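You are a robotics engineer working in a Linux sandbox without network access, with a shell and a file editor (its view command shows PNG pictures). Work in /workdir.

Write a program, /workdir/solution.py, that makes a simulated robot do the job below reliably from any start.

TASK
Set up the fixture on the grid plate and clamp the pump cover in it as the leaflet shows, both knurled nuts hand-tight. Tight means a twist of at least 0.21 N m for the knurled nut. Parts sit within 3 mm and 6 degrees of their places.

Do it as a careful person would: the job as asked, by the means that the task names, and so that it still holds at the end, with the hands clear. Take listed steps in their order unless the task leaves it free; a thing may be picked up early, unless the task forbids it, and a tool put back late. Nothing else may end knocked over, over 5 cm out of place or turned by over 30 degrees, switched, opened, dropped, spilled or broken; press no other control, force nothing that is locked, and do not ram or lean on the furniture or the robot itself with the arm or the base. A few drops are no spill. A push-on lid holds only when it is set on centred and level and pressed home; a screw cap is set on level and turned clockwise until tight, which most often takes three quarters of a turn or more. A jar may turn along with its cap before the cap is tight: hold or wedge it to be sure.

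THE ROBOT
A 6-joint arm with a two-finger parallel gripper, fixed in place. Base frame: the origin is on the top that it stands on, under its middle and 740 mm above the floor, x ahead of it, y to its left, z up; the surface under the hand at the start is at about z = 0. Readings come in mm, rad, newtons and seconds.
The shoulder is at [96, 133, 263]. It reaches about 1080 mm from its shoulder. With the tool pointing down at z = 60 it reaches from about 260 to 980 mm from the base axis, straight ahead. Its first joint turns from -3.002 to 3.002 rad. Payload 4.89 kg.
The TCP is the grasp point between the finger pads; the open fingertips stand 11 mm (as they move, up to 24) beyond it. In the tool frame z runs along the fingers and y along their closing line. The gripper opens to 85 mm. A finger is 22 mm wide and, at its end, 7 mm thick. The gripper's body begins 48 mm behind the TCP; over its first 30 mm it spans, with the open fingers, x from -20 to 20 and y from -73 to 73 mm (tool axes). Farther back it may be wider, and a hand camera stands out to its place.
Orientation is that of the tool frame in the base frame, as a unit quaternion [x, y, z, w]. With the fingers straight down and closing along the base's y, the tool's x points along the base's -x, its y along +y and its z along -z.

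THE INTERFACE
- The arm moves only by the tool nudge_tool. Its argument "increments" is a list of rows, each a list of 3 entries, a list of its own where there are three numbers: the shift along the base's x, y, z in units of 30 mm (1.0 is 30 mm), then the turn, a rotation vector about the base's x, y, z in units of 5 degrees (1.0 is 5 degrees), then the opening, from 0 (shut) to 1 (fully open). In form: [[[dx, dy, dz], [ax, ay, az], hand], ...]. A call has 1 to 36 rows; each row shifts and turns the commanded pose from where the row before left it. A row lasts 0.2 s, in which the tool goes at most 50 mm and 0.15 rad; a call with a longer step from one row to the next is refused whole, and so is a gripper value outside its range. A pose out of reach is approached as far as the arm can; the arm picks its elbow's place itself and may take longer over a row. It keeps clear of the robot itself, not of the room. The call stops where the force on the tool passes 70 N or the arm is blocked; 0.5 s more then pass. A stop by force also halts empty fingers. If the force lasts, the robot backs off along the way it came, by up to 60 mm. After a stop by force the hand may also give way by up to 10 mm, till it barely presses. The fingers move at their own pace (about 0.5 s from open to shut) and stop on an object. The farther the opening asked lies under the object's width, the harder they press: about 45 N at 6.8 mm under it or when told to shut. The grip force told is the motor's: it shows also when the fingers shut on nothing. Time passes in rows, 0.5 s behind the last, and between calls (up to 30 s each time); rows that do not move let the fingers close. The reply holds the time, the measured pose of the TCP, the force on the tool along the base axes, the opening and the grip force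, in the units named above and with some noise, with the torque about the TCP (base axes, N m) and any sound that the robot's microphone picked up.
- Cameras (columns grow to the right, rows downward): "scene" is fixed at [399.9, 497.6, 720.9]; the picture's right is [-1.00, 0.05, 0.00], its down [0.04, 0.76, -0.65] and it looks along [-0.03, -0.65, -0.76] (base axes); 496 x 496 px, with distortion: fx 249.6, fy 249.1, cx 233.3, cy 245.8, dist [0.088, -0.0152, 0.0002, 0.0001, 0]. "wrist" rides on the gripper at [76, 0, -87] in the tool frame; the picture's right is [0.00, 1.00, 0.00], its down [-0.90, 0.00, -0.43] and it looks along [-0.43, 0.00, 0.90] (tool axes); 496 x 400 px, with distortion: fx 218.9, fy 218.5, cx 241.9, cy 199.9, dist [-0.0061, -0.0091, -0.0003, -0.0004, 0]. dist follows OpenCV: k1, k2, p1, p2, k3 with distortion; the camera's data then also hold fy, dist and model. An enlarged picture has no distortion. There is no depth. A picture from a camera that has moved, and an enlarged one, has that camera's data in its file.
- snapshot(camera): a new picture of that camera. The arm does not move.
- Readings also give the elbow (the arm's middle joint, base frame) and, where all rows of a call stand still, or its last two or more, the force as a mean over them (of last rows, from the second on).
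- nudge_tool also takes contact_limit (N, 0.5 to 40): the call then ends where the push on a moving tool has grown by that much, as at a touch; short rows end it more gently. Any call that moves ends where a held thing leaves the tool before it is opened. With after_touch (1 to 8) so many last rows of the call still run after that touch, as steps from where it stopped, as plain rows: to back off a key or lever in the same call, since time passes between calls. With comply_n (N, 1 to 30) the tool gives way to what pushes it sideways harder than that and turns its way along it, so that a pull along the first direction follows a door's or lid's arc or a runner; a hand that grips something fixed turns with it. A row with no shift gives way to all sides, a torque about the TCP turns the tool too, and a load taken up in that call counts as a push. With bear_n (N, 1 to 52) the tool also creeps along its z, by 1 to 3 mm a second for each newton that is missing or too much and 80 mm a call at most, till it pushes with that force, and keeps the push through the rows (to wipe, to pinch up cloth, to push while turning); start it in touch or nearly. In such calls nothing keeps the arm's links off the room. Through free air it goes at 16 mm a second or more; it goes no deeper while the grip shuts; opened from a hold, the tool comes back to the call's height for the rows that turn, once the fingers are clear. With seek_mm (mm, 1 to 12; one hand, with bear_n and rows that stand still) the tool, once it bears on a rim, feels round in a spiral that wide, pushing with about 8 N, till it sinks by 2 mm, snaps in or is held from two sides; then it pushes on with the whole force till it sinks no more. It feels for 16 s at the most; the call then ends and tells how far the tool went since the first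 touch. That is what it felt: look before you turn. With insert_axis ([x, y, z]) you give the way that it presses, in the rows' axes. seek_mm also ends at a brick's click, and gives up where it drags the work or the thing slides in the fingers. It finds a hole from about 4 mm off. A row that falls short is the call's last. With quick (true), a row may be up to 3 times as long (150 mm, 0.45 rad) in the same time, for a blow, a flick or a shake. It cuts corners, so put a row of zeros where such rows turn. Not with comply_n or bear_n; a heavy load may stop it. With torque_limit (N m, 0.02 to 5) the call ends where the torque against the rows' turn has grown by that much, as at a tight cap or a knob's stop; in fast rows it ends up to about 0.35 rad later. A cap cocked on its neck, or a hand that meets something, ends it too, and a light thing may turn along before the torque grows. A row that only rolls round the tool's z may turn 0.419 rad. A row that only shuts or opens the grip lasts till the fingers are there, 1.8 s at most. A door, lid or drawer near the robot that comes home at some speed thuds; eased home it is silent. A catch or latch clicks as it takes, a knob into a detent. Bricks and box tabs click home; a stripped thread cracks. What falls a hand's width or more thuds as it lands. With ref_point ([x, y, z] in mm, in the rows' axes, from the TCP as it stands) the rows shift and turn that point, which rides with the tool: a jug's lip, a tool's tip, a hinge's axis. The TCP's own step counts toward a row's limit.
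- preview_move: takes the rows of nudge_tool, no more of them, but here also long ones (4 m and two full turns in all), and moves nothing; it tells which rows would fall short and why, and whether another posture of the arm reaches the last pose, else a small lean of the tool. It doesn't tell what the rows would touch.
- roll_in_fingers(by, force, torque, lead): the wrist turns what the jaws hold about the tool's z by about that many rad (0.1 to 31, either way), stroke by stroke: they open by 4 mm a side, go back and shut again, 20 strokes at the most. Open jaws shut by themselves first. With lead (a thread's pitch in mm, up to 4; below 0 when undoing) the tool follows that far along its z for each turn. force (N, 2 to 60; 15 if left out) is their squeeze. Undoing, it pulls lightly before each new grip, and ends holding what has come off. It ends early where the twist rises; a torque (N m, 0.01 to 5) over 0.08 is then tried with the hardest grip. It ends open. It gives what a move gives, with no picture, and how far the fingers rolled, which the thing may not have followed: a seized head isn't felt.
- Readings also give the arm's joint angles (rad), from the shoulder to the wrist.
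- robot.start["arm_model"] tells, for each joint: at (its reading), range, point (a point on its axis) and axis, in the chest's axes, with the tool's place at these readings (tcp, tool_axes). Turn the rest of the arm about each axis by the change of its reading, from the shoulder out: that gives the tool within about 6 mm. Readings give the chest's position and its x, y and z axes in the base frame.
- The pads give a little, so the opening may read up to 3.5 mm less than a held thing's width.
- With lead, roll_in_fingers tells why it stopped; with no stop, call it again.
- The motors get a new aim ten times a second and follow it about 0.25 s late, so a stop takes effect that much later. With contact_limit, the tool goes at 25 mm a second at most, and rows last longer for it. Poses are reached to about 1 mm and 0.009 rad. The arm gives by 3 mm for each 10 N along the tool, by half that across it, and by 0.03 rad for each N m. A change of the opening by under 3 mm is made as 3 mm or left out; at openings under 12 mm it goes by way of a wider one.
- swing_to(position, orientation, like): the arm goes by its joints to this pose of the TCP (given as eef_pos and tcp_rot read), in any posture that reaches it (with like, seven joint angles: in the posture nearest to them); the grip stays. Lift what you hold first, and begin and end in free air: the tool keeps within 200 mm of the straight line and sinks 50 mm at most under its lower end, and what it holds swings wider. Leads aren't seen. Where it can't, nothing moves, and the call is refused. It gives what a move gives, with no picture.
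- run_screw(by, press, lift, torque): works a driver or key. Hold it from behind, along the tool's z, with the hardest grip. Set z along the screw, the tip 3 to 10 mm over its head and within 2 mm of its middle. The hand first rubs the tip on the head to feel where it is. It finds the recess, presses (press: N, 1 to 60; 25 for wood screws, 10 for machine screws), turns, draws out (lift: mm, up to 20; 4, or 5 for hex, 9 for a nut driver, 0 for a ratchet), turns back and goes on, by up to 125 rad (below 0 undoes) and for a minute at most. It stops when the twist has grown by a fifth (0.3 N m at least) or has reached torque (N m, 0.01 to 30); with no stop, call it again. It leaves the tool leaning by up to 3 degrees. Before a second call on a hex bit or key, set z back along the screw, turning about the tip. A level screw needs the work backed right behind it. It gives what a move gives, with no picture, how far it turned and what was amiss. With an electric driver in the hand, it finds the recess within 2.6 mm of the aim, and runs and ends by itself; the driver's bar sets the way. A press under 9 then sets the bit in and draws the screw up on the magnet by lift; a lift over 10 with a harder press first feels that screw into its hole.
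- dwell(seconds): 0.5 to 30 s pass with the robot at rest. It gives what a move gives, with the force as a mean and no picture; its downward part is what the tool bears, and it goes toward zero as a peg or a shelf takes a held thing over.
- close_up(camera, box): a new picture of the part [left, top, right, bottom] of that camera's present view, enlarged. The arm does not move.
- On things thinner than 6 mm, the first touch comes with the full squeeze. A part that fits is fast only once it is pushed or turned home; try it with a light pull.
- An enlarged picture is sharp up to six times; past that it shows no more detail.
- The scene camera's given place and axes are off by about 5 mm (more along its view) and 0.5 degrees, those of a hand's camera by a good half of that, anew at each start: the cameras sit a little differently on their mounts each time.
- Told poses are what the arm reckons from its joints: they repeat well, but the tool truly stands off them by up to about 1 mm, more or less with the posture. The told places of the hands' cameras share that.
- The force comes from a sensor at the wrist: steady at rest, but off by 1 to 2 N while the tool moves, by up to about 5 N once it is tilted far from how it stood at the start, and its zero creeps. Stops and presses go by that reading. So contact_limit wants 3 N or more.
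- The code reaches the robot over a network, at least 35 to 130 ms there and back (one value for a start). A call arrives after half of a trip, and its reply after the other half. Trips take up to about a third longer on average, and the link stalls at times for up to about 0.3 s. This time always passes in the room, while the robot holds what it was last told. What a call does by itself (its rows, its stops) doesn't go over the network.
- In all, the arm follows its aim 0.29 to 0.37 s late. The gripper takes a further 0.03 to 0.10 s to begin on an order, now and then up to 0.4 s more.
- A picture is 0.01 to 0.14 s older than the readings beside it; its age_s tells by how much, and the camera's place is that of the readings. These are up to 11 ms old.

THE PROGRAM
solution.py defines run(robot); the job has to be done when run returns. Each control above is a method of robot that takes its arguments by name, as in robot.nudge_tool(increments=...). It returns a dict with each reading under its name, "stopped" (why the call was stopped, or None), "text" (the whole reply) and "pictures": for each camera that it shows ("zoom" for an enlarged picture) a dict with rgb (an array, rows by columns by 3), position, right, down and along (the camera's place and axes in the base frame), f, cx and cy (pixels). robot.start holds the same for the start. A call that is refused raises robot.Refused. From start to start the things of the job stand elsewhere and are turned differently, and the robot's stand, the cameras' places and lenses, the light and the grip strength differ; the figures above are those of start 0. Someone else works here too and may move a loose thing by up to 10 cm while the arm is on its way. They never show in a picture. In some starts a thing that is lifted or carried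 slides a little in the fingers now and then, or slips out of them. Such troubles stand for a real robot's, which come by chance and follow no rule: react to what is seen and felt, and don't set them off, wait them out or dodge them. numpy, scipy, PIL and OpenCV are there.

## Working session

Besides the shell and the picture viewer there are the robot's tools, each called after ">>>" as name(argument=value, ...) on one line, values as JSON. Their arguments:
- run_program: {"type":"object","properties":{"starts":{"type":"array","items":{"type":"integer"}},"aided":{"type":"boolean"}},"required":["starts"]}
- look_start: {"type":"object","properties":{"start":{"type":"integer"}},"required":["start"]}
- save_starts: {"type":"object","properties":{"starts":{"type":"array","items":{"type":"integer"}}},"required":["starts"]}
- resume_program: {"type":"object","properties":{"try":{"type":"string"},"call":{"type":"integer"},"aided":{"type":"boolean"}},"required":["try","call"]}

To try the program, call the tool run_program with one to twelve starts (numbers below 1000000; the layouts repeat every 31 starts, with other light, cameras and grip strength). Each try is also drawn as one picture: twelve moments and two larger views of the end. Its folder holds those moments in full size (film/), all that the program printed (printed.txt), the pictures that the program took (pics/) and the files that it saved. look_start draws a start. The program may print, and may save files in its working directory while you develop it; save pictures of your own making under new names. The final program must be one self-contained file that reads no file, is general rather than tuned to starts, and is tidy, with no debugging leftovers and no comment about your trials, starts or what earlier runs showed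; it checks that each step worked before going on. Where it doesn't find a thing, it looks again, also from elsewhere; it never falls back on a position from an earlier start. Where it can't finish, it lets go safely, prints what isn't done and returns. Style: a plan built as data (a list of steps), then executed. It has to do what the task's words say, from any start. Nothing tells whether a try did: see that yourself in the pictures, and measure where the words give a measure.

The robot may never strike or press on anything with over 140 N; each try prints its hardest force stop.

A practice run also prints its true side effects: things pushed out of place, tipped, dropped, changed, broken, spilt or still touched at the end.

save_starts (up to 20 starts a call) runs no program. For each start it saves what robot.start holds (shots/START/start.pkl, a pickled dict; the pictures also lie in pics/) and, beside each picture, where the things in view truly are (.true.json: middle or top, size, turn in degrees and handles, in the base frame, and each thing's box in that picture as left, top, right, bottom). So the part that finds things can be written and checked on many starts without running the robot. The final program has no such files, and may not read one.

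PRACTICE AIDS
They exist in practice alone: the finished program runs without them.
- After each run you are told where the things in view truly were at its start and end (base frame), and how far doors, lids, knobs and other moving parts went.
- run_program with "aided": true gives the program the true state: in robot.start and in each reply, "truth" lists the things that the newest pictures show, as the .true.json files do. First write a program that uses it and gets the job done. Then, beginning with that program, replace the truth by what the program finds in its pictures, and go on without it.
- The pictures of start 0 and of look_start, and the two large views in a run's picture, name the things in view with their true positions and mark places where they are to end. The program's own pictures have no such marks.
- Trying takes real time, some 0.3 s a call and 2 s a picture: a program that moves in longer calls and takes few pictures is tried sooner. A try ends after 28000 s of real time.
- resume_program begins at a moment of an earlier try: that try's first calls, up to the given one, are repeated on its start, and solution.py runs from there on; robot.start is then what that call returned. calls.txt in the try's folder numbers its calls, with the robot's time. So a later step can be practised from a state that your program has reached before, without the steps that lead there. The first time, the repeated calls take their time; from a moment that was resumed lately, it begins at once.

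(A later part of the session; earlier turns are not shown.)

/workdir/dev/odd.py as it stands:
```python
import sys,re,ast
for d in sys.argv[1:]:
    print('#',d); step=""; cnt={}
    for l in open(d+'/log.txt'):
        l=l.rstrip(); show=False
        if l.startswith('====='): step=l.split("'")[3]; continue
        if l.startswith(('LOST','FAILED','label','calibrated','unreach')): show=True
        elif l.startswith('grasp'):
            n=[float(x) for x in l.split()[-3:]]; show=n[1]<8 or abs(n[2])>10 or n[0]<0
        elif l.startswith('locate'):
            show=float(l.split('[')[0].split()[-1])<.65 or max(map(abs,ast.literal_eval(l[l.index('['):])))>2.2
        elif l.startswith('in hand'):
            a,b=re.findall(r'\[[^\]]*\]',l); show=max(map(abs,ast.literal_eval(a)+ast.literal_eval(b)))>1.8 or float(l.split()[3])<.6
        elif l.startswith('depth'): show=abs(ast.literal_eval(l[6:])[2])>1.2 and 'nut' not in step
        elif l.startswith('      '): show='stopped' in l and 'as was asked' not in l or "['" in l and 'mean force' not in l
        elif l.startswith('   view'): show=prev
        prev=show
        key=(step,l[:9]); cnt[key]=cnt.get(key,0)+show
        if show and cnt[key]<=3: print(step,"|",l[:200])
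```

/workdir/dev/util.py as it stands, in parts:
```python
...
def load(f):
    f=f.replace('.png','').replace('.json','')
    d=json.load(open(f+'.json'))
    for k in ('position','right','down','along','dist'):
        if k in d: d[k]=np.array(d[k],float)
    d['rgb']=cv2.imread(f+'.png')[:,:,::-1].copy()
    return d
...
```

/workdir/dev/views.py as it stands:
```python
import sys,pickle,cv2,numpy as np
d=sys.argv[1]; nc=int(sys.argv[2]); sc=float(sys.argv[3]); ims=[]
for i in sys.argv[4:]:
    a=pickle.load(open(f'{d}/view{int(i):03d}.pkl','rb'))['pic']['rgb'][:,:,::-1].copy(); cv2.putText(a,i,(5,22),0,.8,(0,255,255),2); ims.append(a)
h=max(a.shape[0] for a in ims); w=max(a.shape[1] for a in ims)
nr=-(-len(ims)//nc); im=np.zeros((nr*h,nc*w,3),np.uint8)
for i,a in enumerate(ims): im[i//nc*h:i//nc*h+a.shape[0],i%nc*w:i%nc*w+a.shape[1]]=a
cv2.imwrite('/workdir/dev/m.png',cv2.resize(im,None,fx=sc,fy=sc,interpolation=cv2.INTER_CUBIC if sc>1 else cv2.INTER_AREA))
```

```bash
cd /workdir; for s in 5 6 7; do python dev/odd.py runs/010_start$s | grep -v '   view' | cut -c1-210 | head -45; done
```

```text
# runs/010_start5
 | calibrated [601.2, -105.61, 21.76, 0.0, 0.0, 134.98] 0.99 [0.09, -0.31, 0.18, 0.0, -0.02, 0.19]
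 | label [0.63, 23.84]
 | unreachable -250 -150
pump cover | in hand 0.39 0.61 [-0.49, -0.15, -0.01] [-0.43, -2.09, -2.87]
pump cover | depth [0.4, 0.08, 11.93]
pump cover | depth [0.49, 0.23, 11.65]
pump cover | locate pump cover 0.14 0.18 [5.0, 4.52, 0.01]
clamp strap | locate clamp strap 0.51 0.62 [-1.85, 3.07, 0.13]
clamp strap | locate clamp strap 0.64 0.67 [3.25, -1.97, -0.13]
thick washer | in hand 0.61 0.8 [-2.4, 0.44, 0.8] [-0.08, -0.98, -0.0]
thick washer |       nudge_tool {} 316.4 [716.0, -108.2, 149.2] [0.2, 1.5, 0.1] 0.0 stopped in row 9: the held thing left the tool; the commanded pose is now the measured one ['heard: thud']
thick washer | FAILED Trouble('the arm was stopped on its way')
thick washer | depth [-0.8, -0.75, -2.77]
thick washer | depth [-0.81, -0.49, -4.27]
thick washer | locate thick washer 0.44 0.57 [-0.31, 0.51, -0.13]
knurled nut | locate knurled nut 0.49 0.45 [0.26, -5.49, 0.38]
knurled nut | locate knurled nut 0.5 0.48 [-1.09, -4.77, 0.73]
datum ball | grasp datum ball 3.96 11.99 16.0
# runs/010_start6
 | calibrated [601.14, -105.23, 22.06, 0.0, 0.0, 134.94] 0.99 [1.09, 2.8, -4.3, -0.14, -0.06, 0.05]
 | label [0.3, 23.39]
 | unreachable -250 -150
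pump cover | in hand 0.56 0.89 [0.05, 0.24, 0.03] [-0.67, -0.49, 3.01]
pump cover | in hand 0.53 0.87 [-0.57, 0.14, 3.67] [0.42, 0.24, 0.18]
knurled nut | locate knurled nut 0.5 0.49 [-0.42, -4.81, 0.38]
knurled nut |       nudge_tool {} 407.8 [667.6, 114.6, 150.7] [-0.3, -0.3, -0.9] 0.0 stopped in row 3: the held thing left the tool; the commanded pose is now the measured one ['heard: thud']
knurled nut | FAILED Trouble('the arm was stopped on its way')
# runs/010_start7
 | calibrated [636.47, -139.56, 20.76, 0.0, 0.0, 134.99] 0.99 [-1.34, -0.37, -0.62, 0.16, -0.05, -0.06]
 | label [0.27, 23.26]
 | unreachable -250 -150
rest pad | locate rest pad 0.12 0.14 [4.75, -2.83, -0.01]
rest pad | locate rest pad 0.26 0.3 [-0.24, -1.63, -0.06]
rest pad | locate rest pad 0.26 0.29 [-0.64, -1.47, -0.02]
rest pad | FAILED RecursionError('maximum recursion depth exceeded')
rest pad | FAILED RecursionError('maximum recursion depth exceeded')
pump cover | in hand 0.56 0.87 [0.85, 0.49, -0.35] [-0.01, 0.17, 2.55]
thick washer | depth [-0.42, 0.09, 12.59]
thick washer | depth [-2.41, -0.65, 5.79]
thick washer | depth [-0.22, 0.28, 13.79]
thick washer | depth [-1.89, 0.26, 9.09]
knurled nut | locate knurled nut 0.54 0.51 [0.16, -4.96, 0.32]
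knurled nut | locate knurled nut 0.57 0.5 [-1.28, -5.45, 0.3]
datum ball | grasp datum ball 3.21 29.47 16.0
datum ball | in hand 0.35 0.35 [1.03, -0.64, -0.55] [-0.11, -0.34, 0.0]
datum ball | in hand 0.37 0.4 [-1.61, -0.56, -0.65] [0.16, -0.53, -0.0]
datum ball | depth [1.06, 1.82, 21.08]
datum ball | depth [1.45, 1.7, 20.98]
datum ball | locate datum ball 0.25 0.28 [1.76, -1.82, -0.01]
```

```bash
cd /workdir; cat shots/0/pics/000_scene.true.json 2>/dev/null | python -c "
import json,sys
d=json.load(sys.stdin)
for t in d if isinstance(d,list) else d['things']: print(t)
" | cut -c1-260 | head -40; ls shots/0 shots/0/pics; nproc; free -g
```

```text
{'name': 'rest pad', 'centre': [605.0, -327.0, 14.0], 'size': [20.0, 20.0, 28.0], 'yaw': 53.0, 'tilt': 0, 'foot_top_z': [0.0, 28.0], 'box': [173, 203, 179, 210]}
{'name': 'rest pad', 'centre': [527.0, -219.0, 14.0], 'size': [20.0, 20.0, 28.0], 'yaw': 16.0, 'tilt': 0, 'foot_top_z': [0.0, 28.0], 'box': [191, 221, 196, 228]}
{'name': 'locating pin', 'centre': [468.0, -199.0, 20.0], 'size': [20.0, 20.0, 40.0], 'yaw': 53.0, 'tilt': 0, 'foot_top_z': [0.0, 40.0], 'box': [206, 222, 211, 231]}
{'name': 'locating pin', 'centre': [781.0, 5.0, 20.0], 'size': [20.0, 20.0, 40.0], 'yaw': 83.0, 'tilt': 0, 'foot_top_z': [0.0, 40.0], 'box': [106, 269, 114, 278]}
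{'name': 'heel post', 'centre': [635.0, -241.0, 26.0], 'size': [20.0, 20.0, 51.0], 'yaw': -96.0, 'tilt': 0, 'foot_top_z': [0.0, 51.0], 'box': [163, 214, 169, 224]}
{'name': 'heel post', 'centre': [648.0, 26.0, 26.0], 'size': [20.0, 20.0, 51.0], 'yaw': 81.0, 'tilt': 0, 'foot_top_z': [0.0, 51.0], 'box': [146, 270, 155, 282]}
{'name': 'datum ball', 'centre': [693.0, 152.0, 25.0], 'size': [18.0, 18.0, 50.0], 'yaw': 22.0, 'tilt': 0, 'foot_top_z': [0.0, 50.0], 'box': [121, 308, 131, 319]}
{'name': 'pump cover', 'centre': [323.0, 68.0, 17.0], 'size': [110.0, 110.0, 34.0], 'yaw': -100.0, 'tilt': 0, 'foot_top_z': [0.0, 34.0], 'box': [233, 269, 270, 304]}
{'name': 'clamp strap', 'centre': [609.0, 223.0, 6.0], 'size': [92.0, 24.0, 12.0], 'yaw': -21.0, 'tilt': 0, 'foot_top_z': [0.0, 12.0], 'box': [136, 330, 171, 348]}
{'name': 'thick washer', 'centre': [753.0, -74.0, 17.0], 'size': [22.0, 21.0, 6.0], 'yaw': 135.0, 'tilt': 0, 'foot_top_z': [14.0, 20.0], 'box': [122, 252, 129, 258]}
{'name': 'clamp strap', 'centre': [441.0, 151.0, 6.0], 'size': [92.0, 24.0, 12.0], 'yaw': 111.0, 'tilt': 0, 'foot_top_z': [0.0, 12.0], 'box': [207, 298, 225, 328]}
{'name': 'thick washer', 'centre': [718.0, -39.0, 17.0], 'size': [22.0, 21.0, 6.0], 'yaw': 135.0, 'tilt': 0, 'foot_top_z': [14.0, 20.0], 'box': [130, 259, 138, 266]}
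{'name': 'knurled nut', 'centre': [758.0, -134.0, 9.0], 'size': [32.0, 30.0, 18.0], 'yaw': 139.0, 'tilt': 0, 'foot_top_z': [0.0, 18.0], 'box': [124, 239, 133, 247]}
{'name': 'knurled nut', 'centre': [500.0, -143.0, 9.0], 'size': [32.0, 30.0, 18.0], 'yaw': 46.0, 'tilt': 0, 'foot_top_z': [0.0, 18.0], 'box': [195, 235, 204, 243]}
shots/0:
pics
start.pkl

shots/0/pics:
000_scene.json
000_scene.png
000_scene.true.json
000_wrist.json
000_wrist.png
000_wrist.true.json
2
               total        used        free      shared  buff/cache   available
Mem:               3           0           2           0           0           3
Swap:              0           0           0
```

View /workdir/start0/pics/000_scene.png

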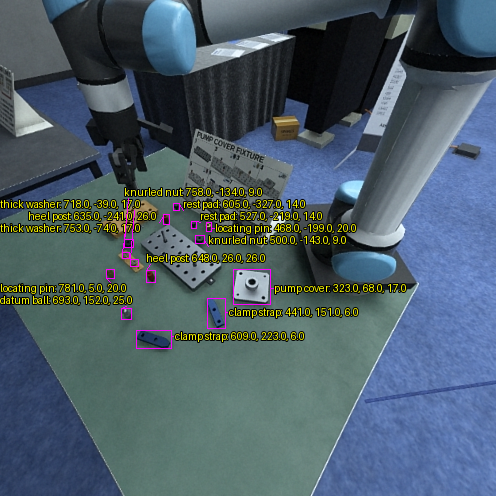

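```bash
cd /workdir; python dev/views.py runs/009_start0 3 1 8 9 10 11 12 13; ls runs/010_start5 | head -20; python - <<'E'
import pickle
d=pickle.load(open('/workdir/runs/009_start0/view008.pkl','rb'))
print(d['pic']['rgb'].shape,d['pic']['f'],d['pic'].keys())
for t in d['truth']: print(t)
E
```

```text
calls.txt
film
film.png
log.txt
pics
printed.txt
solution.py
view000.pkl
view001.pkl
view002.pkl
view003.pkl
view004.pkl
view005.pkl
view006.pkl
view007.pkl
view008.pkl
view009.pkl
view010.pkl
view011.pkl
view012.pkl
(394, 496, 3) 434.2 dict_keys(['position', 'right', 'down', 'along', 'f', 'cx', 'cy', 'age_s', 'rgb'])
{'name': 'rest pad', 'centre': [605.0, -327.0, 14.0], 'size': [20.0, 20.0, 28.0], 'yaw': 53.0, 'tilt': 0, 'foot_top_z': [0.0, 28.0]}
{'name': 'rest pad', 'centre': [527.0, -219.0, 14.0], 'size': [20.0, 20.0, 28.0], 'yaw': 16.0, 'tilt': 0, 'foot_top_z': [0.0, 28.0]}
{'name': 'locating pin', 'centre': [468.0, -199.0, 20.0], 'size': [20.0, 20.0, 40.0], 'yaw': 53.0, 'tilt': 0, 'foot_top_z': [0.0, 40.0]}
{'name': 'locating pin', 'centre': [781.0, 5.0, 20.0], 'size': [20.0, 20.0, 40.0], 'yaw': 83.0, 'tilt': 0, 'foot_top_z': [0.0, 40.0]}
{'name': 'heel post', 'centre': [635.0, -241.0, 26.0], 'size': [20.0, 20.0, 51.0], 'yaw': -96.0, 'tilt': 0, 'foot_top_z': [0.0, 51.0]}
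{'name': 'heel post', 'centre': [648.0, 26.0, 26.0], 'size': [20.0, 20.0, 51.0], 'yaw': 81.0, 'tilt': 0, 'foot_top_z': [0.0, 51.0]}
{'name': 'datum ball', 'centre': [693.0, 152.0, 25.0], 'size': [18.0, 18.0, 50.0], 'yaw': 22.0, 'tilt': 0, 'foot_top_z': [0.0, 50.0]}
{'name': 'pump cover', 'centre': [323.0, 68.0, 17.0], 'size': [110.0, 110.0, 34.0], 'yaw': -100.0, 'tilt': 0, 'foot_top_z': [0.0, 34.0]}
{'name': 'clamp strap', 'centre': [609.0, 223.0, 6.0], 'size': [92.0, 24.0, 12.0], 'yaw': -21.0, 'tilt': 0, 'foot_top_z': [0.0, 12.0]}
{'name': 'thick washer', 'centre': [753.0, -74.0, 17.0], 'size': [22.0, 21.0, 6.0], 'yaw': 135.0, 'tilt': 0, 'foot_top_z': [14.0, 20.0]}
{'name': 'clamp strap', 'centre': [441.0, 151.0, 6.0], 'size': [92.0, 24.0, 12.0], 'yaw': 111.0, 'tilt': 0, 'foot_top_z': [0.0, 12.0]}
{'name': 'thick washer', 'centre': [718.0, -39.0, 17.0], 'size': [22.0, 21.0, 6.0], 'yaw': 135.0, 'tilt': 0, 'foot_top_z': [14.0, 20.0]}
{'name': 'knurled nut', 'centre': [758.0, -134.0, 9.0], 'size': [32.0, 30.0, 18.0], 'yaw': 139.0, 'tilt': 0, 'foot_top_z': [0.0, 18.0]}
{'name': 'knurled nut', 'centre': [500.0, -143.0, 9.0], 'size': [32.0, 30.0, 18.0], 'yaw': 46.0, 'tilt': 0, 'foot_top_z': [0.0, 18.0]}
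```

View /workdir/dev/m.png

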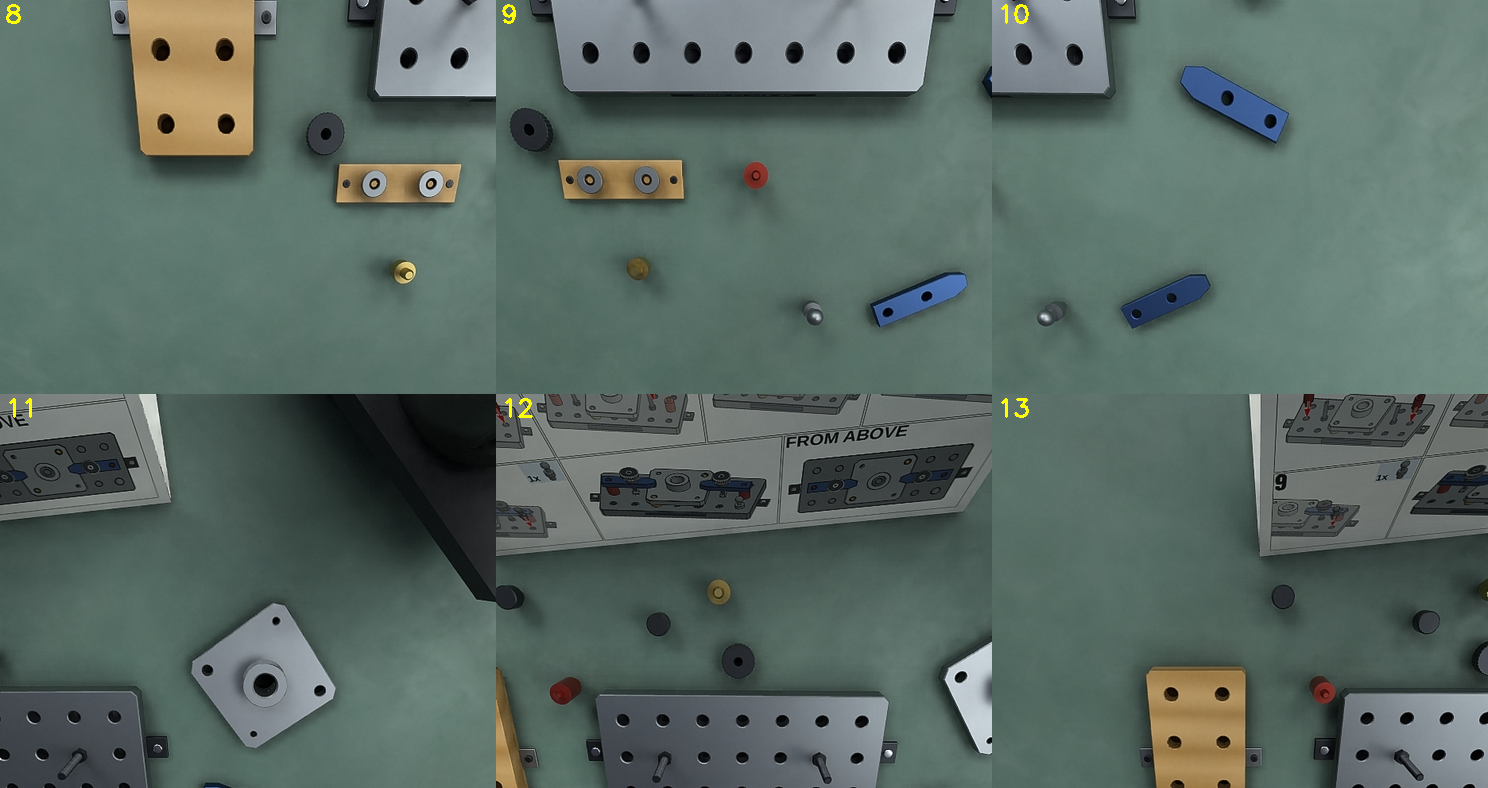

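```bash
cd /workdir; awk '/=====/{n++} n>=3 && n<=5' runs/010_start5/log.txt | sed 's/; the commanded pose is now the measured one//' | cut -c1-200 | head -80
```

```text
===== Step(action='fit', kind='locating pin', seat=(40, 40, -14), yaw=0)
grasp locating pin 11.98 21.84 0.0
      nudge_tool {} 108.5 [601.1, -49.7, 149.6] [-0.2, 0.2, -0.6] 30.3  
      nudge_tool {} 110.6 [656.8, -298.4, 149.2] [-0.4, 0.8, -0.9] 34.4  
      nudge_tool {} 111.7 [657.9, -297.6, 75.8] [-0.5, 0.9, -0.2] 34.4  
locate locating pin 0.72 0.82 [0.27, -0.23, 0.07]
   view 21 truth [657.0, -298.0, 20.0] 139.0 0 est-truth [0.27, -0.23, -0.17] tilt 0.0
      nudge_tool {} 112.8 [656.8, -298.4, 77.4] [-0.5, 0.7, -0.4] 34.4  
      nudge_tool {} 113.7 [656.8, -298.4, 76.0] [-0.2, 0.7, -0.5] 34.4  
      nudge_tool {} 114.6 [657.4, -297.5, 76.0] [0.2, 0.3, -0.1] 34.4  
      nudge_tool {'contact_limit': 6} 116.9 [657.6, -298.5, 40.9] [-0.3, 0.9, 0.3] 34.4  
      nudge_tool {} 118.4 [657.5, -298.5, 40.7] [-0.4, 1.0, 0.4] 20.0  ['mean force: [-0.59, 1.17, 0.45]']
      nudge_tool {} 119.5 [657.4, -298.7, 60.5] [-0.3, 0.9, -1.0] 20.0  
in hand 0.61 0.74 [-0.61, 0.53, -0.04] [-0.13, 0.03, -0.0]
   view 22 truth [657.0, -298.0, 40.0] 139.0 0 est-truth [0.6, -0.04, -0.43] tilt 0.03
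placing 3.12
      nudge_tool {} 121.1 [657.5, -298.4, 150.5] [0.0, 1.2, -1.0] 20.0  
      nudge_tool {} 123.0 [544.0, -105.5, 149.0] [-0.1, 0.5, -0.5] 20.0  
      nudge_tool {} 124.1 [544.4, -106.2, 71.1] [0.1, 0.8, -0.2] 20.0  
in hand 0.61 0.72 [0.02, -0.03, -0.01] [0.04, 0.09, 0.0]
   view 23 truth [544.0, -106.0, 51.0] 151.0 0 est-truth [0.35, -0.1, -0.87] tilt 0.18
      nudge_tool {} 125.2 [544.3, -106.3, 65.3] [-0.5, 0.9, -0.2] 20.0  
      nudge_tool {} 126.1 [543.5, -106.0, 65.4] [-0.8, 0.7, -0.5] 20.0  
      nudge_tool {} 127.0 [545.0, -105.6, 66.2] [-0.5, 0.8, -0.4] 20.0  
      nudge_tool {'contact_limit': 10} 129.9 [545.1, -106.0, 48.8] [3.9, -1.9, 7.0] 20.0  
depth [-0.97, -0.5, 0.23]
      nudge_tool {'bear_n': 10} 131.0 [545.1, -106.0, 48.8] [3.0, -1.6, 10.1] 20.0  ['mean force: [3.15, -1.67, 9.76]']
depth [-0.89, -0.48, 0.23]
      nudge_tool {} 132.5 [545.1, -106.0, 48.7] [0.4, 0.8, 0.6] 29.6  ['mean force: [0.47, 0.62, 0.75]']
      nudge_tool {} 134.0 [543.4, -106.4, 80.4] [-0.2, 1.1, -0.5] 29.6  
locate locating pin 0.66 0.78 [0.51, 0.11, 0.11]
   view 24 truth [544.0, -106.0, 28.0] 151.0 0 est-truth [1.14, 0.52, -0.12] tilt 0.0
===== Step(action='fit', kind='locating pin', seat=(-40, -40, -14), yaw=0)
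grasp locating pin 11.99 28.81 0.0
      nudge_tool {} 135.4 [543.3, -105.2, 149.9] [-0.3, 0.8, -0.3] 29.6  
      nudge_tool {} 137.4 [667.1, 91.9, 150.1] [-0.3, 0.5, -0.4] 33.7  
      nudge_tool {} 138.5 [667.0, 91.8, 75.3] [-0.6, 0.9, 0.1] 33.7  
locate locating pin 0.71 0.82 [1.22, 0.54, 0.07]
   view 25 truth [667.0, 92.0, 20.0] 13.0 0 est-truth [1.22, 0.54, -0.17] tilt 0.0
      nudge_tool {} 139.6 [667.6, 92.4, 76.8] [-0.3, 1.0, -0.1] 33.7  
      nudge_tool {} 140.5 [668.5, 93.1, 75.6] [-0.1, 0.5, 0.1] 33.7  
      nudge_tool {} 141.4 [667.9, 91.8, 76.6] [-0.3, 0.9, 0.0] 33.7  
      nudge_tool {'contact_limit': 6} 143.7 [668.5, 92.2, 40.8] [-0.2, 1.2, -0.6] 33.7  
      nudge_tool {} 145.0 [668.4, 92.2, 40.9] [-0.6, 1.2, 0.1] 19.6  ['mean force: [-0.4, 1.2, 0.05]']
      nudge_tool {} 146.1 [668.1, 92.4, 60.0] [0.2, 0.3, -0.9] 19.6  
in hand 0.6 0.71 [-0.27, 0.11, 0.06] [-0.08, 0.06, -0.0]
   view 26 truth [667.0, 92.0, 39.0] 13.0 0 est-truth [1.07, 0.55, -0.27] tilt 0.11
placing 3.52
      nudge_tool {} 147.7 [668.4, 92.8, 150.1] [-0.2, 0.2, -1.2] 19.6  
      nudge_tool {} 149.8 [657.8, -105.9, 149.3] [0.4, 1.4, -0.8] 19.6  
      nudge_tool {} 150.9 [657.4, -105.9, 71.0] [0.1, 1.0, -0.2] 19.6  
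in hand 0.62 0.74 [0.08, 0.0, -0.09] [0.04, 0.05, 0.0]
   view 27 truth [656.0, -105.0, 50.0] -30.0 0 est-truth [1.22, 0.12, -0.15] tilt 0.28
      nudge_tool {} 152.0 [657.2, -105.6, 66.2] [-0.7, 0.1, -0.4] 19.6  
      nudge_tool {} 152.9 [657.4, -105.7, 66.1] [-0.6, 0.2, -0.3] 19.6  
      nudge_tool {'contact_limit': 10} 155.8 [658.2, -106.7, 48.9] [0.1, -0.6, 5.9] 19.6  
depth [1.26, -0.3, 0.11]
      nudge_tool {'bear_n': 10} 156.9 [658.2, -106.7, 48.9] [-0.4, -0.1, 8.5] 19.6  ['mean force: [-0.68, -0.09, 8.77]']
depth [1.18, -0.31, 0.11]
      nudge_tool {} 158.5 [658.1, -106.7, 48.8] [-0.4, 0.8, 0.2] 29.6  ['mean force: [-0.26, 0.67, 0.31]']
      nudge_tool {} 160.0 [657.4, -106.2, 79.9] [-0.7, 0.8, -0.6] 29.6  
locate locating pin 0.66 0.76 [0.26, -0.04, 0.2]
   view 28 truth [657.0, -106.0, 28.0] -30.0 0 est-truth [1.03, 0.34, -0.04] tilt 0.0
===== Step(action='fit', kind='pump cover', seat=(0, 0, 14), yaw=0)
grasp pump cover 7.97 46.66 8.0
      nudge_tool {} 161.4 [657.4, -106.1, 149.8] [0.5, 0.6, -0.5] 29.6  
      nudge_tool {} 164.1 [345.7, 82.5, 149.4] [0.1, 0.6, -0.4] 56.2  
      nudge_tool {} 165.4 [346.4, 83.3, 69.1] [-0.2, 0.5, -0.1] 56.2  
locate pump cover 0.75 0.87 [0.34, -0.05, -0.53]
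   view 29 truth [343.0, 84.0, 17.0] 43.0 0 est-truth [0.34, -0.05, -0.77] tilt 0.0
      nudge_tool {} 166.6 [346.6, 83.2, 69.3] [-0.2, 0.8, 0.0] 56.2  
      nudge_tool {} 167.5 [346.6, 83.3, 69.4] [-0.3, 0.7, -0.1] 56.2  
      nudge_tool {} 168.4 [345.8, 82.1, 68.1] [-0.5, 0.7, 0.2] 56.2  
      nudge_tool {'contact_limit': 6} 170.3 [346.3, 84.2, 39.7] [0.4, 1.1, 0.0] 56.2  
      nudge_tool {} 171.6 [346.3, 84.2, 39.7] [0.9, 1.9, 0.7] 41.4  ['mean force: [0.83, 1.5, 0.42]']
      nudge_tool {} 172.7 [346.3, 83.3, 60.0] [-0.3, 1.1, -5.3] 41.4  
in hand 0.76 0.86 [0.05, 1.62, 0.19] [-0.14, -0.31, -0.14]
   view 30 truth [343.0, 85.0, 37.0] 43.0 0 est-truth [0.58, -0.35, -0.74] tilt 0.72
placing 11.6
      nudge_tool {} 174.3 [346.2, 83.9, 149.3] [0.4, 0.8, -5.4] 41.4  
```

```bash
cd /workdir; cat runs/010_start5/printed.txt | head -30 | cut -c1-300; head -c 1500 runs/010_start5/calls.txt
```

```text
1 1.3 s nudge_tool
2 3.4 s nudge_tool
3 3.5 s close_up
4 6.2 s nudge_tool
5 6.3 s close_up
6 12.1 s nudge_tool
7 12.2 s close_up
8 15.6 s nudge_tool
9 15.7 s close_up
10 19.0 s nudge_tool
11 19.1 s close_up
12 22.3 s nudge_tool
13 22.4 s close_up
14 25.5 s nudge_tool
15 25.6 s close_up
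16 31.4 s nudge_tool
17 31.5 s close_up
18 33.2 s nudge_tool
19 34.5 s nudge_tool
20 36.9 s nudge_tool
21 38.4 s nudge_tool
22 45.0 s nudge_tool
23 45.1 s close_up
24 47.3 s nudge_tool
25 47.4 s close_up
26 49.9 s nudge_tool
27 50.0 s close_up
28 52.1 s nudge_tool
29 52.2 s close_up
30 54.3 s nudge_tool
31 54.4 s close_up
32 57.6 s nudge_tool
33 58.9 s nudge_tool
34 59.0 s close_up
35 60.0 s nudge_tool
36 60.9 s nudge_tool
37 61.8 s nudge_tool
38 63.5 s nudge_tool
39 64.8 s nudge_tool
40 65.9 s nudge_tool
41 66.0 s close_up
42 67.5 s nudge_tool
43 69.0 s nudge_tool
44 70.3 s nudge_tool
45 70.4 s close_up
46 71.4 s nudge_tool
47 72.3 s nudge_tool
48 73.2 s nudge_tool
49 75.9 s nudge_tool
50 77.0 s nudge_tool
51 78.6 s nudge_tool
52 79.9 s nudge_tool
53 80.0 s close_up
54 81.4 s nudge_tool
55 83.6 s nudge_tool
56 84.9 s nudge_tool
57 85.0 s close_up
58 86.0 s nudge_tool
59 87.0 s nudge_tool
60 87.9 s nudge_tool
61 89.6 s nudge_tool
62 90.9 s nudge_tool
63 92.0 s nudge_tool
64 92.1 s close_up
65 93.5 s nudge_tool
66 95.8 s nudge_tool
67 96.9 s nudge_tool
68 97.0 s close_up
69 98.0 s nudge_tool
70 98.9 s nudge_tool
71 99.8 s nudge_tool
72 103.0 s nudge_tool
73 104.1 s nudge_tool
74 105.6 s nudge_to
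```

```bash
cd /workdir; awk '/=====/{n++} n==5' runs/010_start5/log.txt | sed 's/; the commanded pose is now the measured one//' | cut -c1-200 | tail -22;  echo; awk '/=====/{n++} n==10' runs/010_start5/log.txt | sed 's/; the commanded pose is now the measured one//' | cut -c1-200 | tail -14; echo START6; awk '/=====/{n++} n==12|| n==13' runs/010_start6/log.txt | sed 's/; the commanded pose is now the measured one//' | cut -c1-200 | tail -14
```

```text
      nudge_tool {} 167.5 [346.6, 83.3, 69.4] [-0.3, 0.7, -0.1] 56.2  
      nudge_tool {} 168.4 [345.8, 82.1, 68.1] [-0.5, 0.7, 0.2] 56.2  
      nudge_tool {'contact_limit': 6} 170.3 [346.3, 84.2, 39.7] [0.4, 1.1, 0.0] 56.2  
      nudge_tool {} 171.6 [346.3, 84.2, 39.7] [0.9, 1.9, 0.7] 41.4  ['mean force: [0.83, 1.5, 0.42]']
      nudge_tool {} 172.7 [346.3, 83.3, 60.0] [-0.3, 1.1, -5.3] 41.4  
in hand 0.76 0.86 [0.05, 1.62, 0.19] [-0.14, -0.31, -0.14]
   view 30 truth [343.0, 85.0, 37.0] 43.0 0 est-truth [0.58, -0.35, -0.74] tilt 0.72
placing 11.6
      nudge_tool {} 174.3 [346.2, 83.9, 149.3] [0.4, 0.8, -5.4] 41.4  
      nudge_tool {} 177.4 [601.2, -108.3, 148.9] [-0.1, 1.0, -5.0] 41.4  
      nudge_tool {} 178.5 [600.0, -108.2, 97.0] [0.0, 0.5, -4.2] 41.1  
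in hand 0.39 0.61 [-0.49, -0.15, -0.01] [-0.43, -2.09, -2.87]
   view 31 truth [601.0, -105.0, 73.0] -40.0 1 est-truth [-0.22, 0.45, 0.34] tilt 2.15
      nudge_tool {} 179.8 [600.7, -108.6, 91.4] [-0.2, 0.5, -5.3] 41.1  
      nudge_tool {'contact_limit': 10} 181.4 [600.5, -108.8, 88.3] [0.1, 0.5, -3.4] 41.1 stopped in row 5: the force on the tool changed by as much as was asked; the commanded pose now lies on the row
depth [0.4, 0.08, 11.93]
      nudge_tool {'bear_n': 10} 182.5 [600.2, -108.8, 88.0] [-3.2, 1.0, 4.1] 41.1  ['mean force: [-1.93, 0.5, 2.02]']
depth [0.49, 0.23, 11.65]
      nudge_tool {} 184.1 [600.1, -108.8, 87.9] [0.2, 0.7, -0.6] 51.4  ['mean force: [-0.14, 0.51, -0.66]']
      nudge_tool {} 185.4 [600.0, -108.3, 113.4] [1.0, 0.4, -0.7] 51.4  
locate pump cover 0.14 0.18 [5.0, 4.52, 0.01]
   view 32 truth [542.0, -293.0, 17.0] -71.0 0 est-truth [64.2, 191.91, 35.77] tilt 0.0

   view 49 truth [752.0, -73.0, 17.0] 127.0 0 est-truth [1.2, 0.32, -0.04] tilt 0.0
      nudge_tool {} 306.8 [753.6, -72.9, 56.4] [0.4, 0.8, 0.4] 36.3  
      nudge_tool {} 307.7 [752.7, -72.3, 56.6] [0.4, 0.8, 0.6] 36.3  
      nudge_tool {} 308.6 [753.6, -72.9, 55.3] [0.0, 0.7, 0.6] 36.3  
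      nudge_tool {'contact_limit': 6} 310.1 [753.3, -72.5, 38.8] [0.1, 1.7, 0.7] 36.3  
      nudge_tool {} 311.4 [753.3, -72.9, 39.1] [-0.6, -0.4, 1.2] 20.7  ['mean force: [-0.38, 0.48, 0.97]']
      nudge_tool {} 312.5 [753.2, -72.5, 59.1] [-0.3, 1.2, -0.6] 20.7  
in hand 0.61 0.8 [-2.4, 0.44, 0.8] [-0.08, -0.98, -0.0]
   view 50 truth [754.0, -73.0, 37.0] 120.0 0 est-truth [0.94, 0.21, -1.12] tilt 0.99
placing 3.54
      nudge_tool {} 314.1 [753.0, -72.6, 150.2] [-0.2, 1.5, -0.7] 20.7  
      nudge_tool {} 316.4 [716.0, -108.2, 149.2] [0.2, 1.5, 0.1] 0.0 stopped in row 9: the held thing left the tool ['heard: thud']
FAILED Trouble('the arm was stopped on its way')
      nudge_tool {} 317.7 [715.8, -108.1, 249.1] [0.1, 1.2, -0.2] 85.1  
START6
      nudge_tool {} 399.0 [667.1, 113.5, 149.8] [-0.6, 0.3, -0.4] 45.5  
      nudge_tool {} 400.4 [667.0, 114.4, 53.1] [-0.7, 0.1, -0.4] 45.5  
locate knurled nut 0.79 0.87 [0.68, 0.63, 0.43]
   view 61 truth [667.0, 114.0, 9.0] 15.0 0 est-truth [0.68, 0.63, 0.49] tilt 0.0
      nudge_tool {} 401.6 [667.9, 114.6, 54.3] [-0.5, 0.1, -0.6] 45.5  
      nudge_tool {'contact_limit': 6} 403.5 [667.7, 114.6, 28.8] [-0.3, 0.1, -0.1] 45.5  
      nudge_tool {} 404.9 [667.6, 114.6, 28.8] [-0.7, 0.2, 0.6] 32.0  ['mean force: [-0.76, 0.01, 0.45]']
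      nudge_tool {} 406.0 [667.6, 114.5, 48.4] [-0.7, -0.2, -1.5] 32.0  
in hand 0.69 0.78 [0.8, 0.04, -0.82] [-0.14, 0.54, 0.0]
   view 62 truth [667.0, 114.0, 29.0] 15.0 0 est-truth [-0.0, 0.72, 0.64] tilt 0.63
placing 11.12
      nudge_tool {} 407.8 [667.6, 114.6, 150.7] [-0.3, -0.3, -0.9] 0.0 stopped in row 3: the held thing left the tool ['heard: thud']
FAILED Trouble('the arm was stopped on its way')
      nudge_tool {} 409.2 [667.1, 114.7, 250.4] [-0.5, 0.0, -1.2] 85.1  
```

View /workdir/runs/010_start5/film.png

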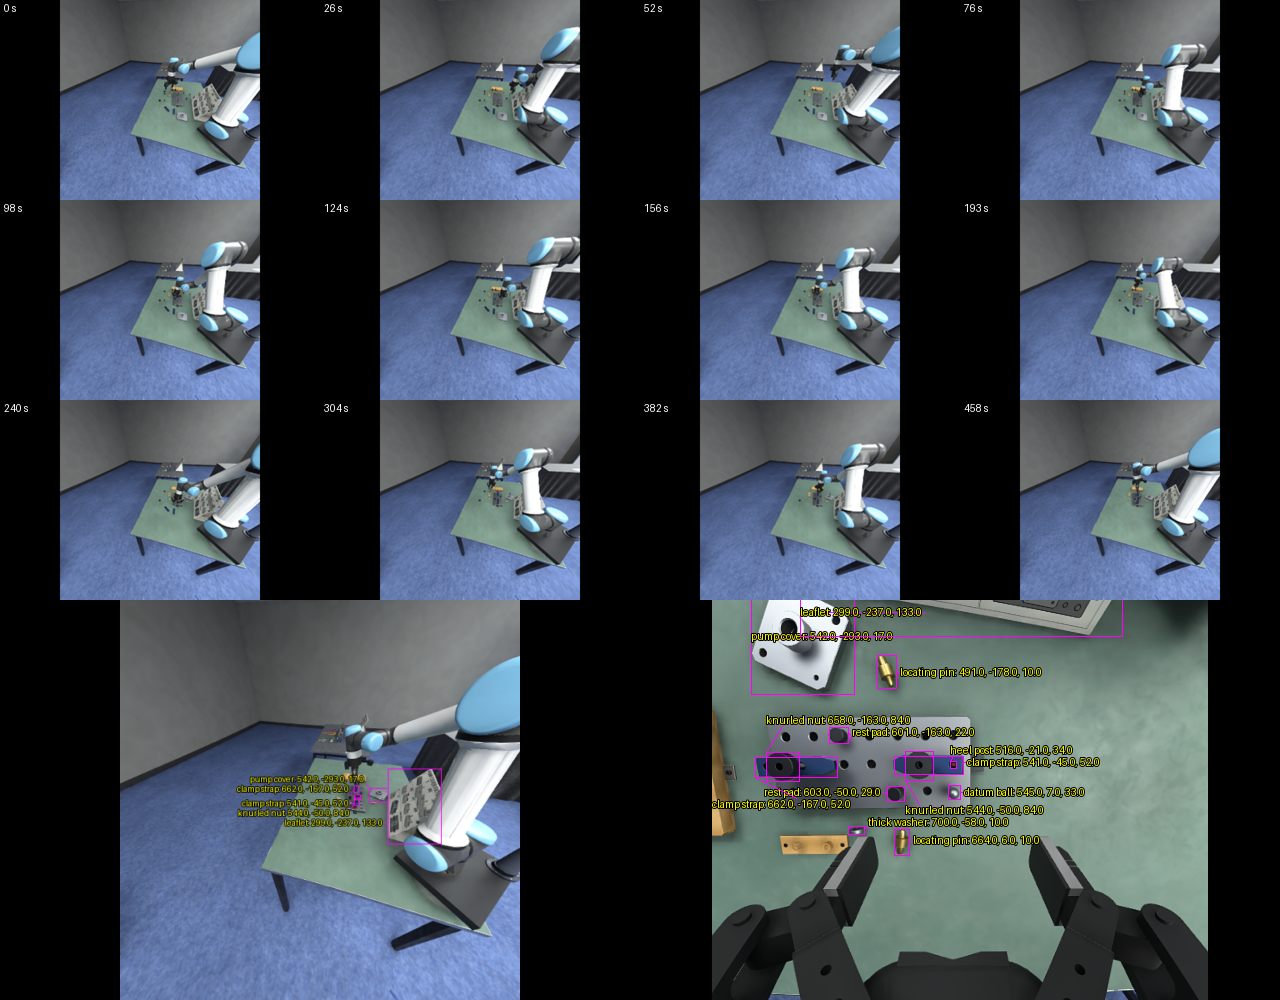

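```bash
cd /workdir; cat > dev/leaf.py <<'E'
import pickle,glob,cv2,numpy as np
rows=[]
for s,d in [(0,'009_start0')]+[(k,f'010_start{k}') for k in range(1,8)]:
    best=None
    for i in range(0,14):
        v=pickle.load(open(f'runs/{d}/view{i:03d}.pkl','rb'))
        lf=[t for t in v['truth'] if t['name']=='leaflet']
        if lf: L=lf[0]
    yaw=np.radians(L['yaw']); c=np.array(L['centre'],float)
    ex=np.array([np.cos(yaw),np.sin(yaw),0]); ey=np.array([-ex[1],ex[0],0])
    if ey@(c-[600,-100,0])<0: ex,ey=-ex,-ey
    acc=np.zeros((150,630,3)); w=np.zeros((150,630))+1e-6
    u,t=np.meshgrid(np.linspace(-210,210,630),np.linspace(100,0,150)/304)
    P=c*[1,1,0]+u[...,None]*ex+(150*t-96)[...,None]*ey+(265*t)[...,None]*[0,0,1]
    for i in range(8,14):
        p=pickle.load(open(f'runs/{d}/view{i:03d}.pkl','rb'))['pic']
        q=P-p['position']; z=q@p['along']; px=(q@p['right']/z*p['f']+p['cx']).astype('f4'); py=(q@p['down']/z*p['f']+p['cy']).astype('f4')
        m=(px>0)&(px<495)&(py>0)&(py<p['rgb'].shape[0]-1)&(z>0)&(w<.5)
        acc[m]=cv2.remap(p['rgb'],px,py,cv2.INTER_CUBIC)[m]; w[m]=1
    a=np.clip(acc*1.6,0,255).astype('u1')[:,:,::-1].copy(); cv2.putText(a,str(s),(5,22),0,.8,(0,255,255),2); rows.append(a)
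    print(s,L['centre'],L['yaw'],L['size'])
cv2.imwrite('dev/m.png',np.hstack([np.vstack(rows[:4]),np.vstack(rows[4:])]))
E
python dev/leaf.py
```

```text
0 [374.0, -304.0, 133.0] 140.0 [420.0, 193.0, 265.0]
1 [95.0, -442.0, 133.0] 77.0 [420.0, 193.0, 265.0]
2 [389.0, -412.0, 133.0] 136.0 [420.0, 193.0, 265.0]
3 [360.0, -376.0, 133.0] 139.0 [420.0, 193.0, 265.0]
4 [334.0, -245.0, 133.0] 134.0 [420.0, 193.0, 265.0]
5 [314.0, -226.0, 133.0] 131.0 [420.0, 193.0, 265.0]
6 [381.0, -292.0, 133.0] 131.0 [420.0, 193.0, 265.0]
7 [393.0, -316.0, 133.0] 146.0 [420.0, 193.0, 265.0]
```

View /workdir/dev/m.png

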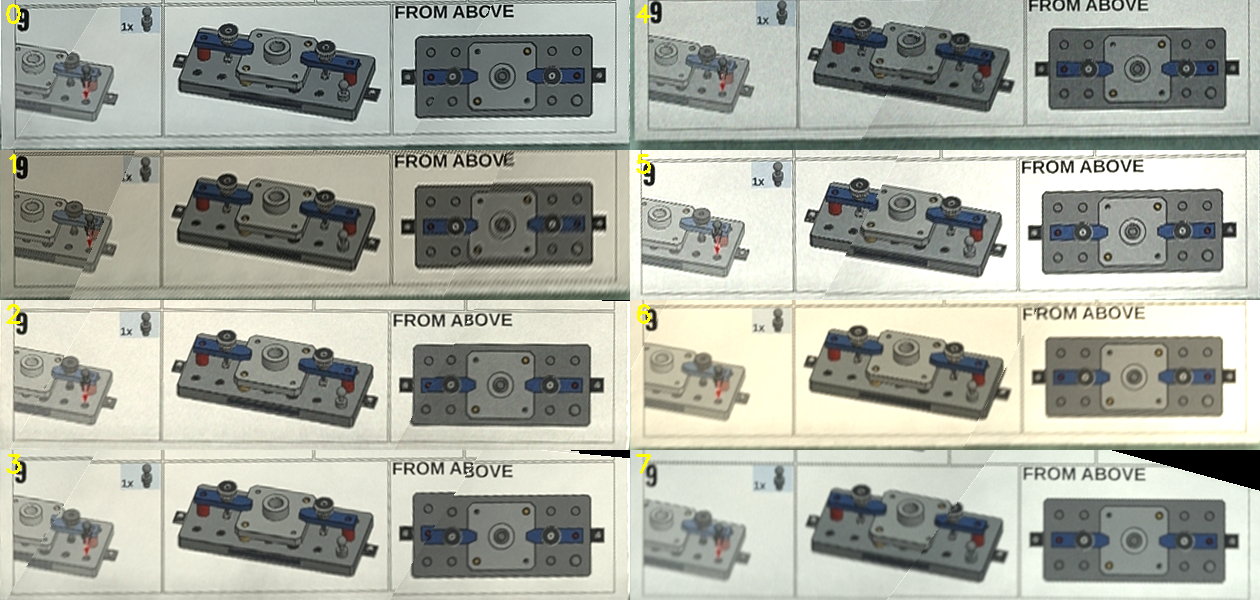

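```bash
cd /workdir; cat > dev/mos.py <<'E'
import pickle,glob,cv2,numpy as np
rows=[]
for s,d in [(0,'009_start0')]+[(k,f'010_start{k}') for k in range(1,8)]:
    x,y=np.meshgrid(np.arange(0,1150,3.),np.arange(450,-750,-3.))
    P=np.dstack([x,y,0*x]); acc=np.zeros(P.shape); w=np.zeros(x.shape)
    for i in range(0,14):
        v=pickle.load(open(f'runs/{d}/view{i:03d}.pkl','rb')); p=v['pic']
        if p['position'][2]<400: continue
        q=P-p['position']; z=q@p['along']; px=(q@p['right']/z*p['f']+p['cx']).astype('f4'); py=(q@p['down']/z*p['f']+p['cy']).astype('f4')
        r=1/np.linalg.norm(q,axis=-1)
        m=(px>0)&(px<495)&(py>0)&(py<p['rgb'].shape[0]-1)&(z>0)&(w<r)
        acc[m]=cv2.remap(p['rgb'],px,py,cv2.INTER_LINEAR)[m]; w[m]=r[m]
    a=acc.astype('u1')[:,:,::-1].copy(); cv2.putText(a,str(s),(5,22),0,.8,(0,255,255),2); rows.append(a)
    v=pickle.load(open(f'runs/{d}/view008.pkl','rb'))
    print(s,[(t['name'].split()[-1],int(np.hypot(t['centre'][0],t['centre'][1]))) for t in v['truth'] if not 380<np.hypot(t['centre'][0],t['centre'][1])<850])
cv2.imwrite('dev/m.png',np.vstack([np.hstack(rows[:4]),np.hstack(rows[4:])]))
E
python dev/mos.py; python - <<'E'
import pickle,numpy as np
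for s in range(8):
    d=pickle.load(open(f'/workdir/shots/{s}/start.pkl','rb'))
    print(s,np.round(d['eef_pos']),np.round(d['chest position']),np.round(d['arm_model']['point'][0]), np.round(d['arm_model']['point'][1]))
print(d['arm_model']['range'])
E
```

```text
0 [('cover', 330)]
1 [('pin', 920), ('post', 913), ('cover', 312)]
2 [('pin', 1047), ('pin', 992), ('post', 863), ('cover', 260)]
3 [('pin', 923), ('cover', 310)]
4 [('pad', 866), ('pin', 968), ('post', 1012), ('ball', 885), ('cover', 320)]
5 [('cover', 353), ('nut', 869)]
6 [('post', 874), ('cover', 344), ('nut', 874)]
7 [('pad', 877), ('pad', 883), ('pin', 882), ('ball', 1030), ('nut', 856), ('nut', 867)]
0 [592.  -3. 375.] [ -0.   0. 263.] [60.  0.  0.] [ 96. 133.   0.]
1 [ 106. -477.  347.] [  0.   0. 263.] [60.  0.  0.] [196. -26.   0.]
2 [ 429. -368.  370.] [  0.  -0. 263.] [60.  0.  0.] [179.  69.   0.]
3 [512. 236. 289.] [  0.  -0. 263.] [60.  0.  0.] [ 31. 135.   0.]
4 [ 380. -287.  356.] [ -0.  -0. 263.] [60.  0.  0.] [180.  69.   0.]
5 [590. 116. 283.] [ -0.   0. 263.] [60.  0.  0.] [ 65. 138.   0.]
6 [493. 177. 369.] [  0.   0. 263.] [60.  0.  0.] [ 46. 137.   0.]
7 [ 454. -398.  322.] [  0.  -0. 263.] [60.  0.  0.] [178.  71.   0.]
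[[-2.96706, 2.96706], [-1.65806, 1.95477], [0.0, 0.0], [0.03491, 2.86234], [-1.15192, 4.76475], [-2.96706, 2.96706], [-3.05433, 3.05433]]
```

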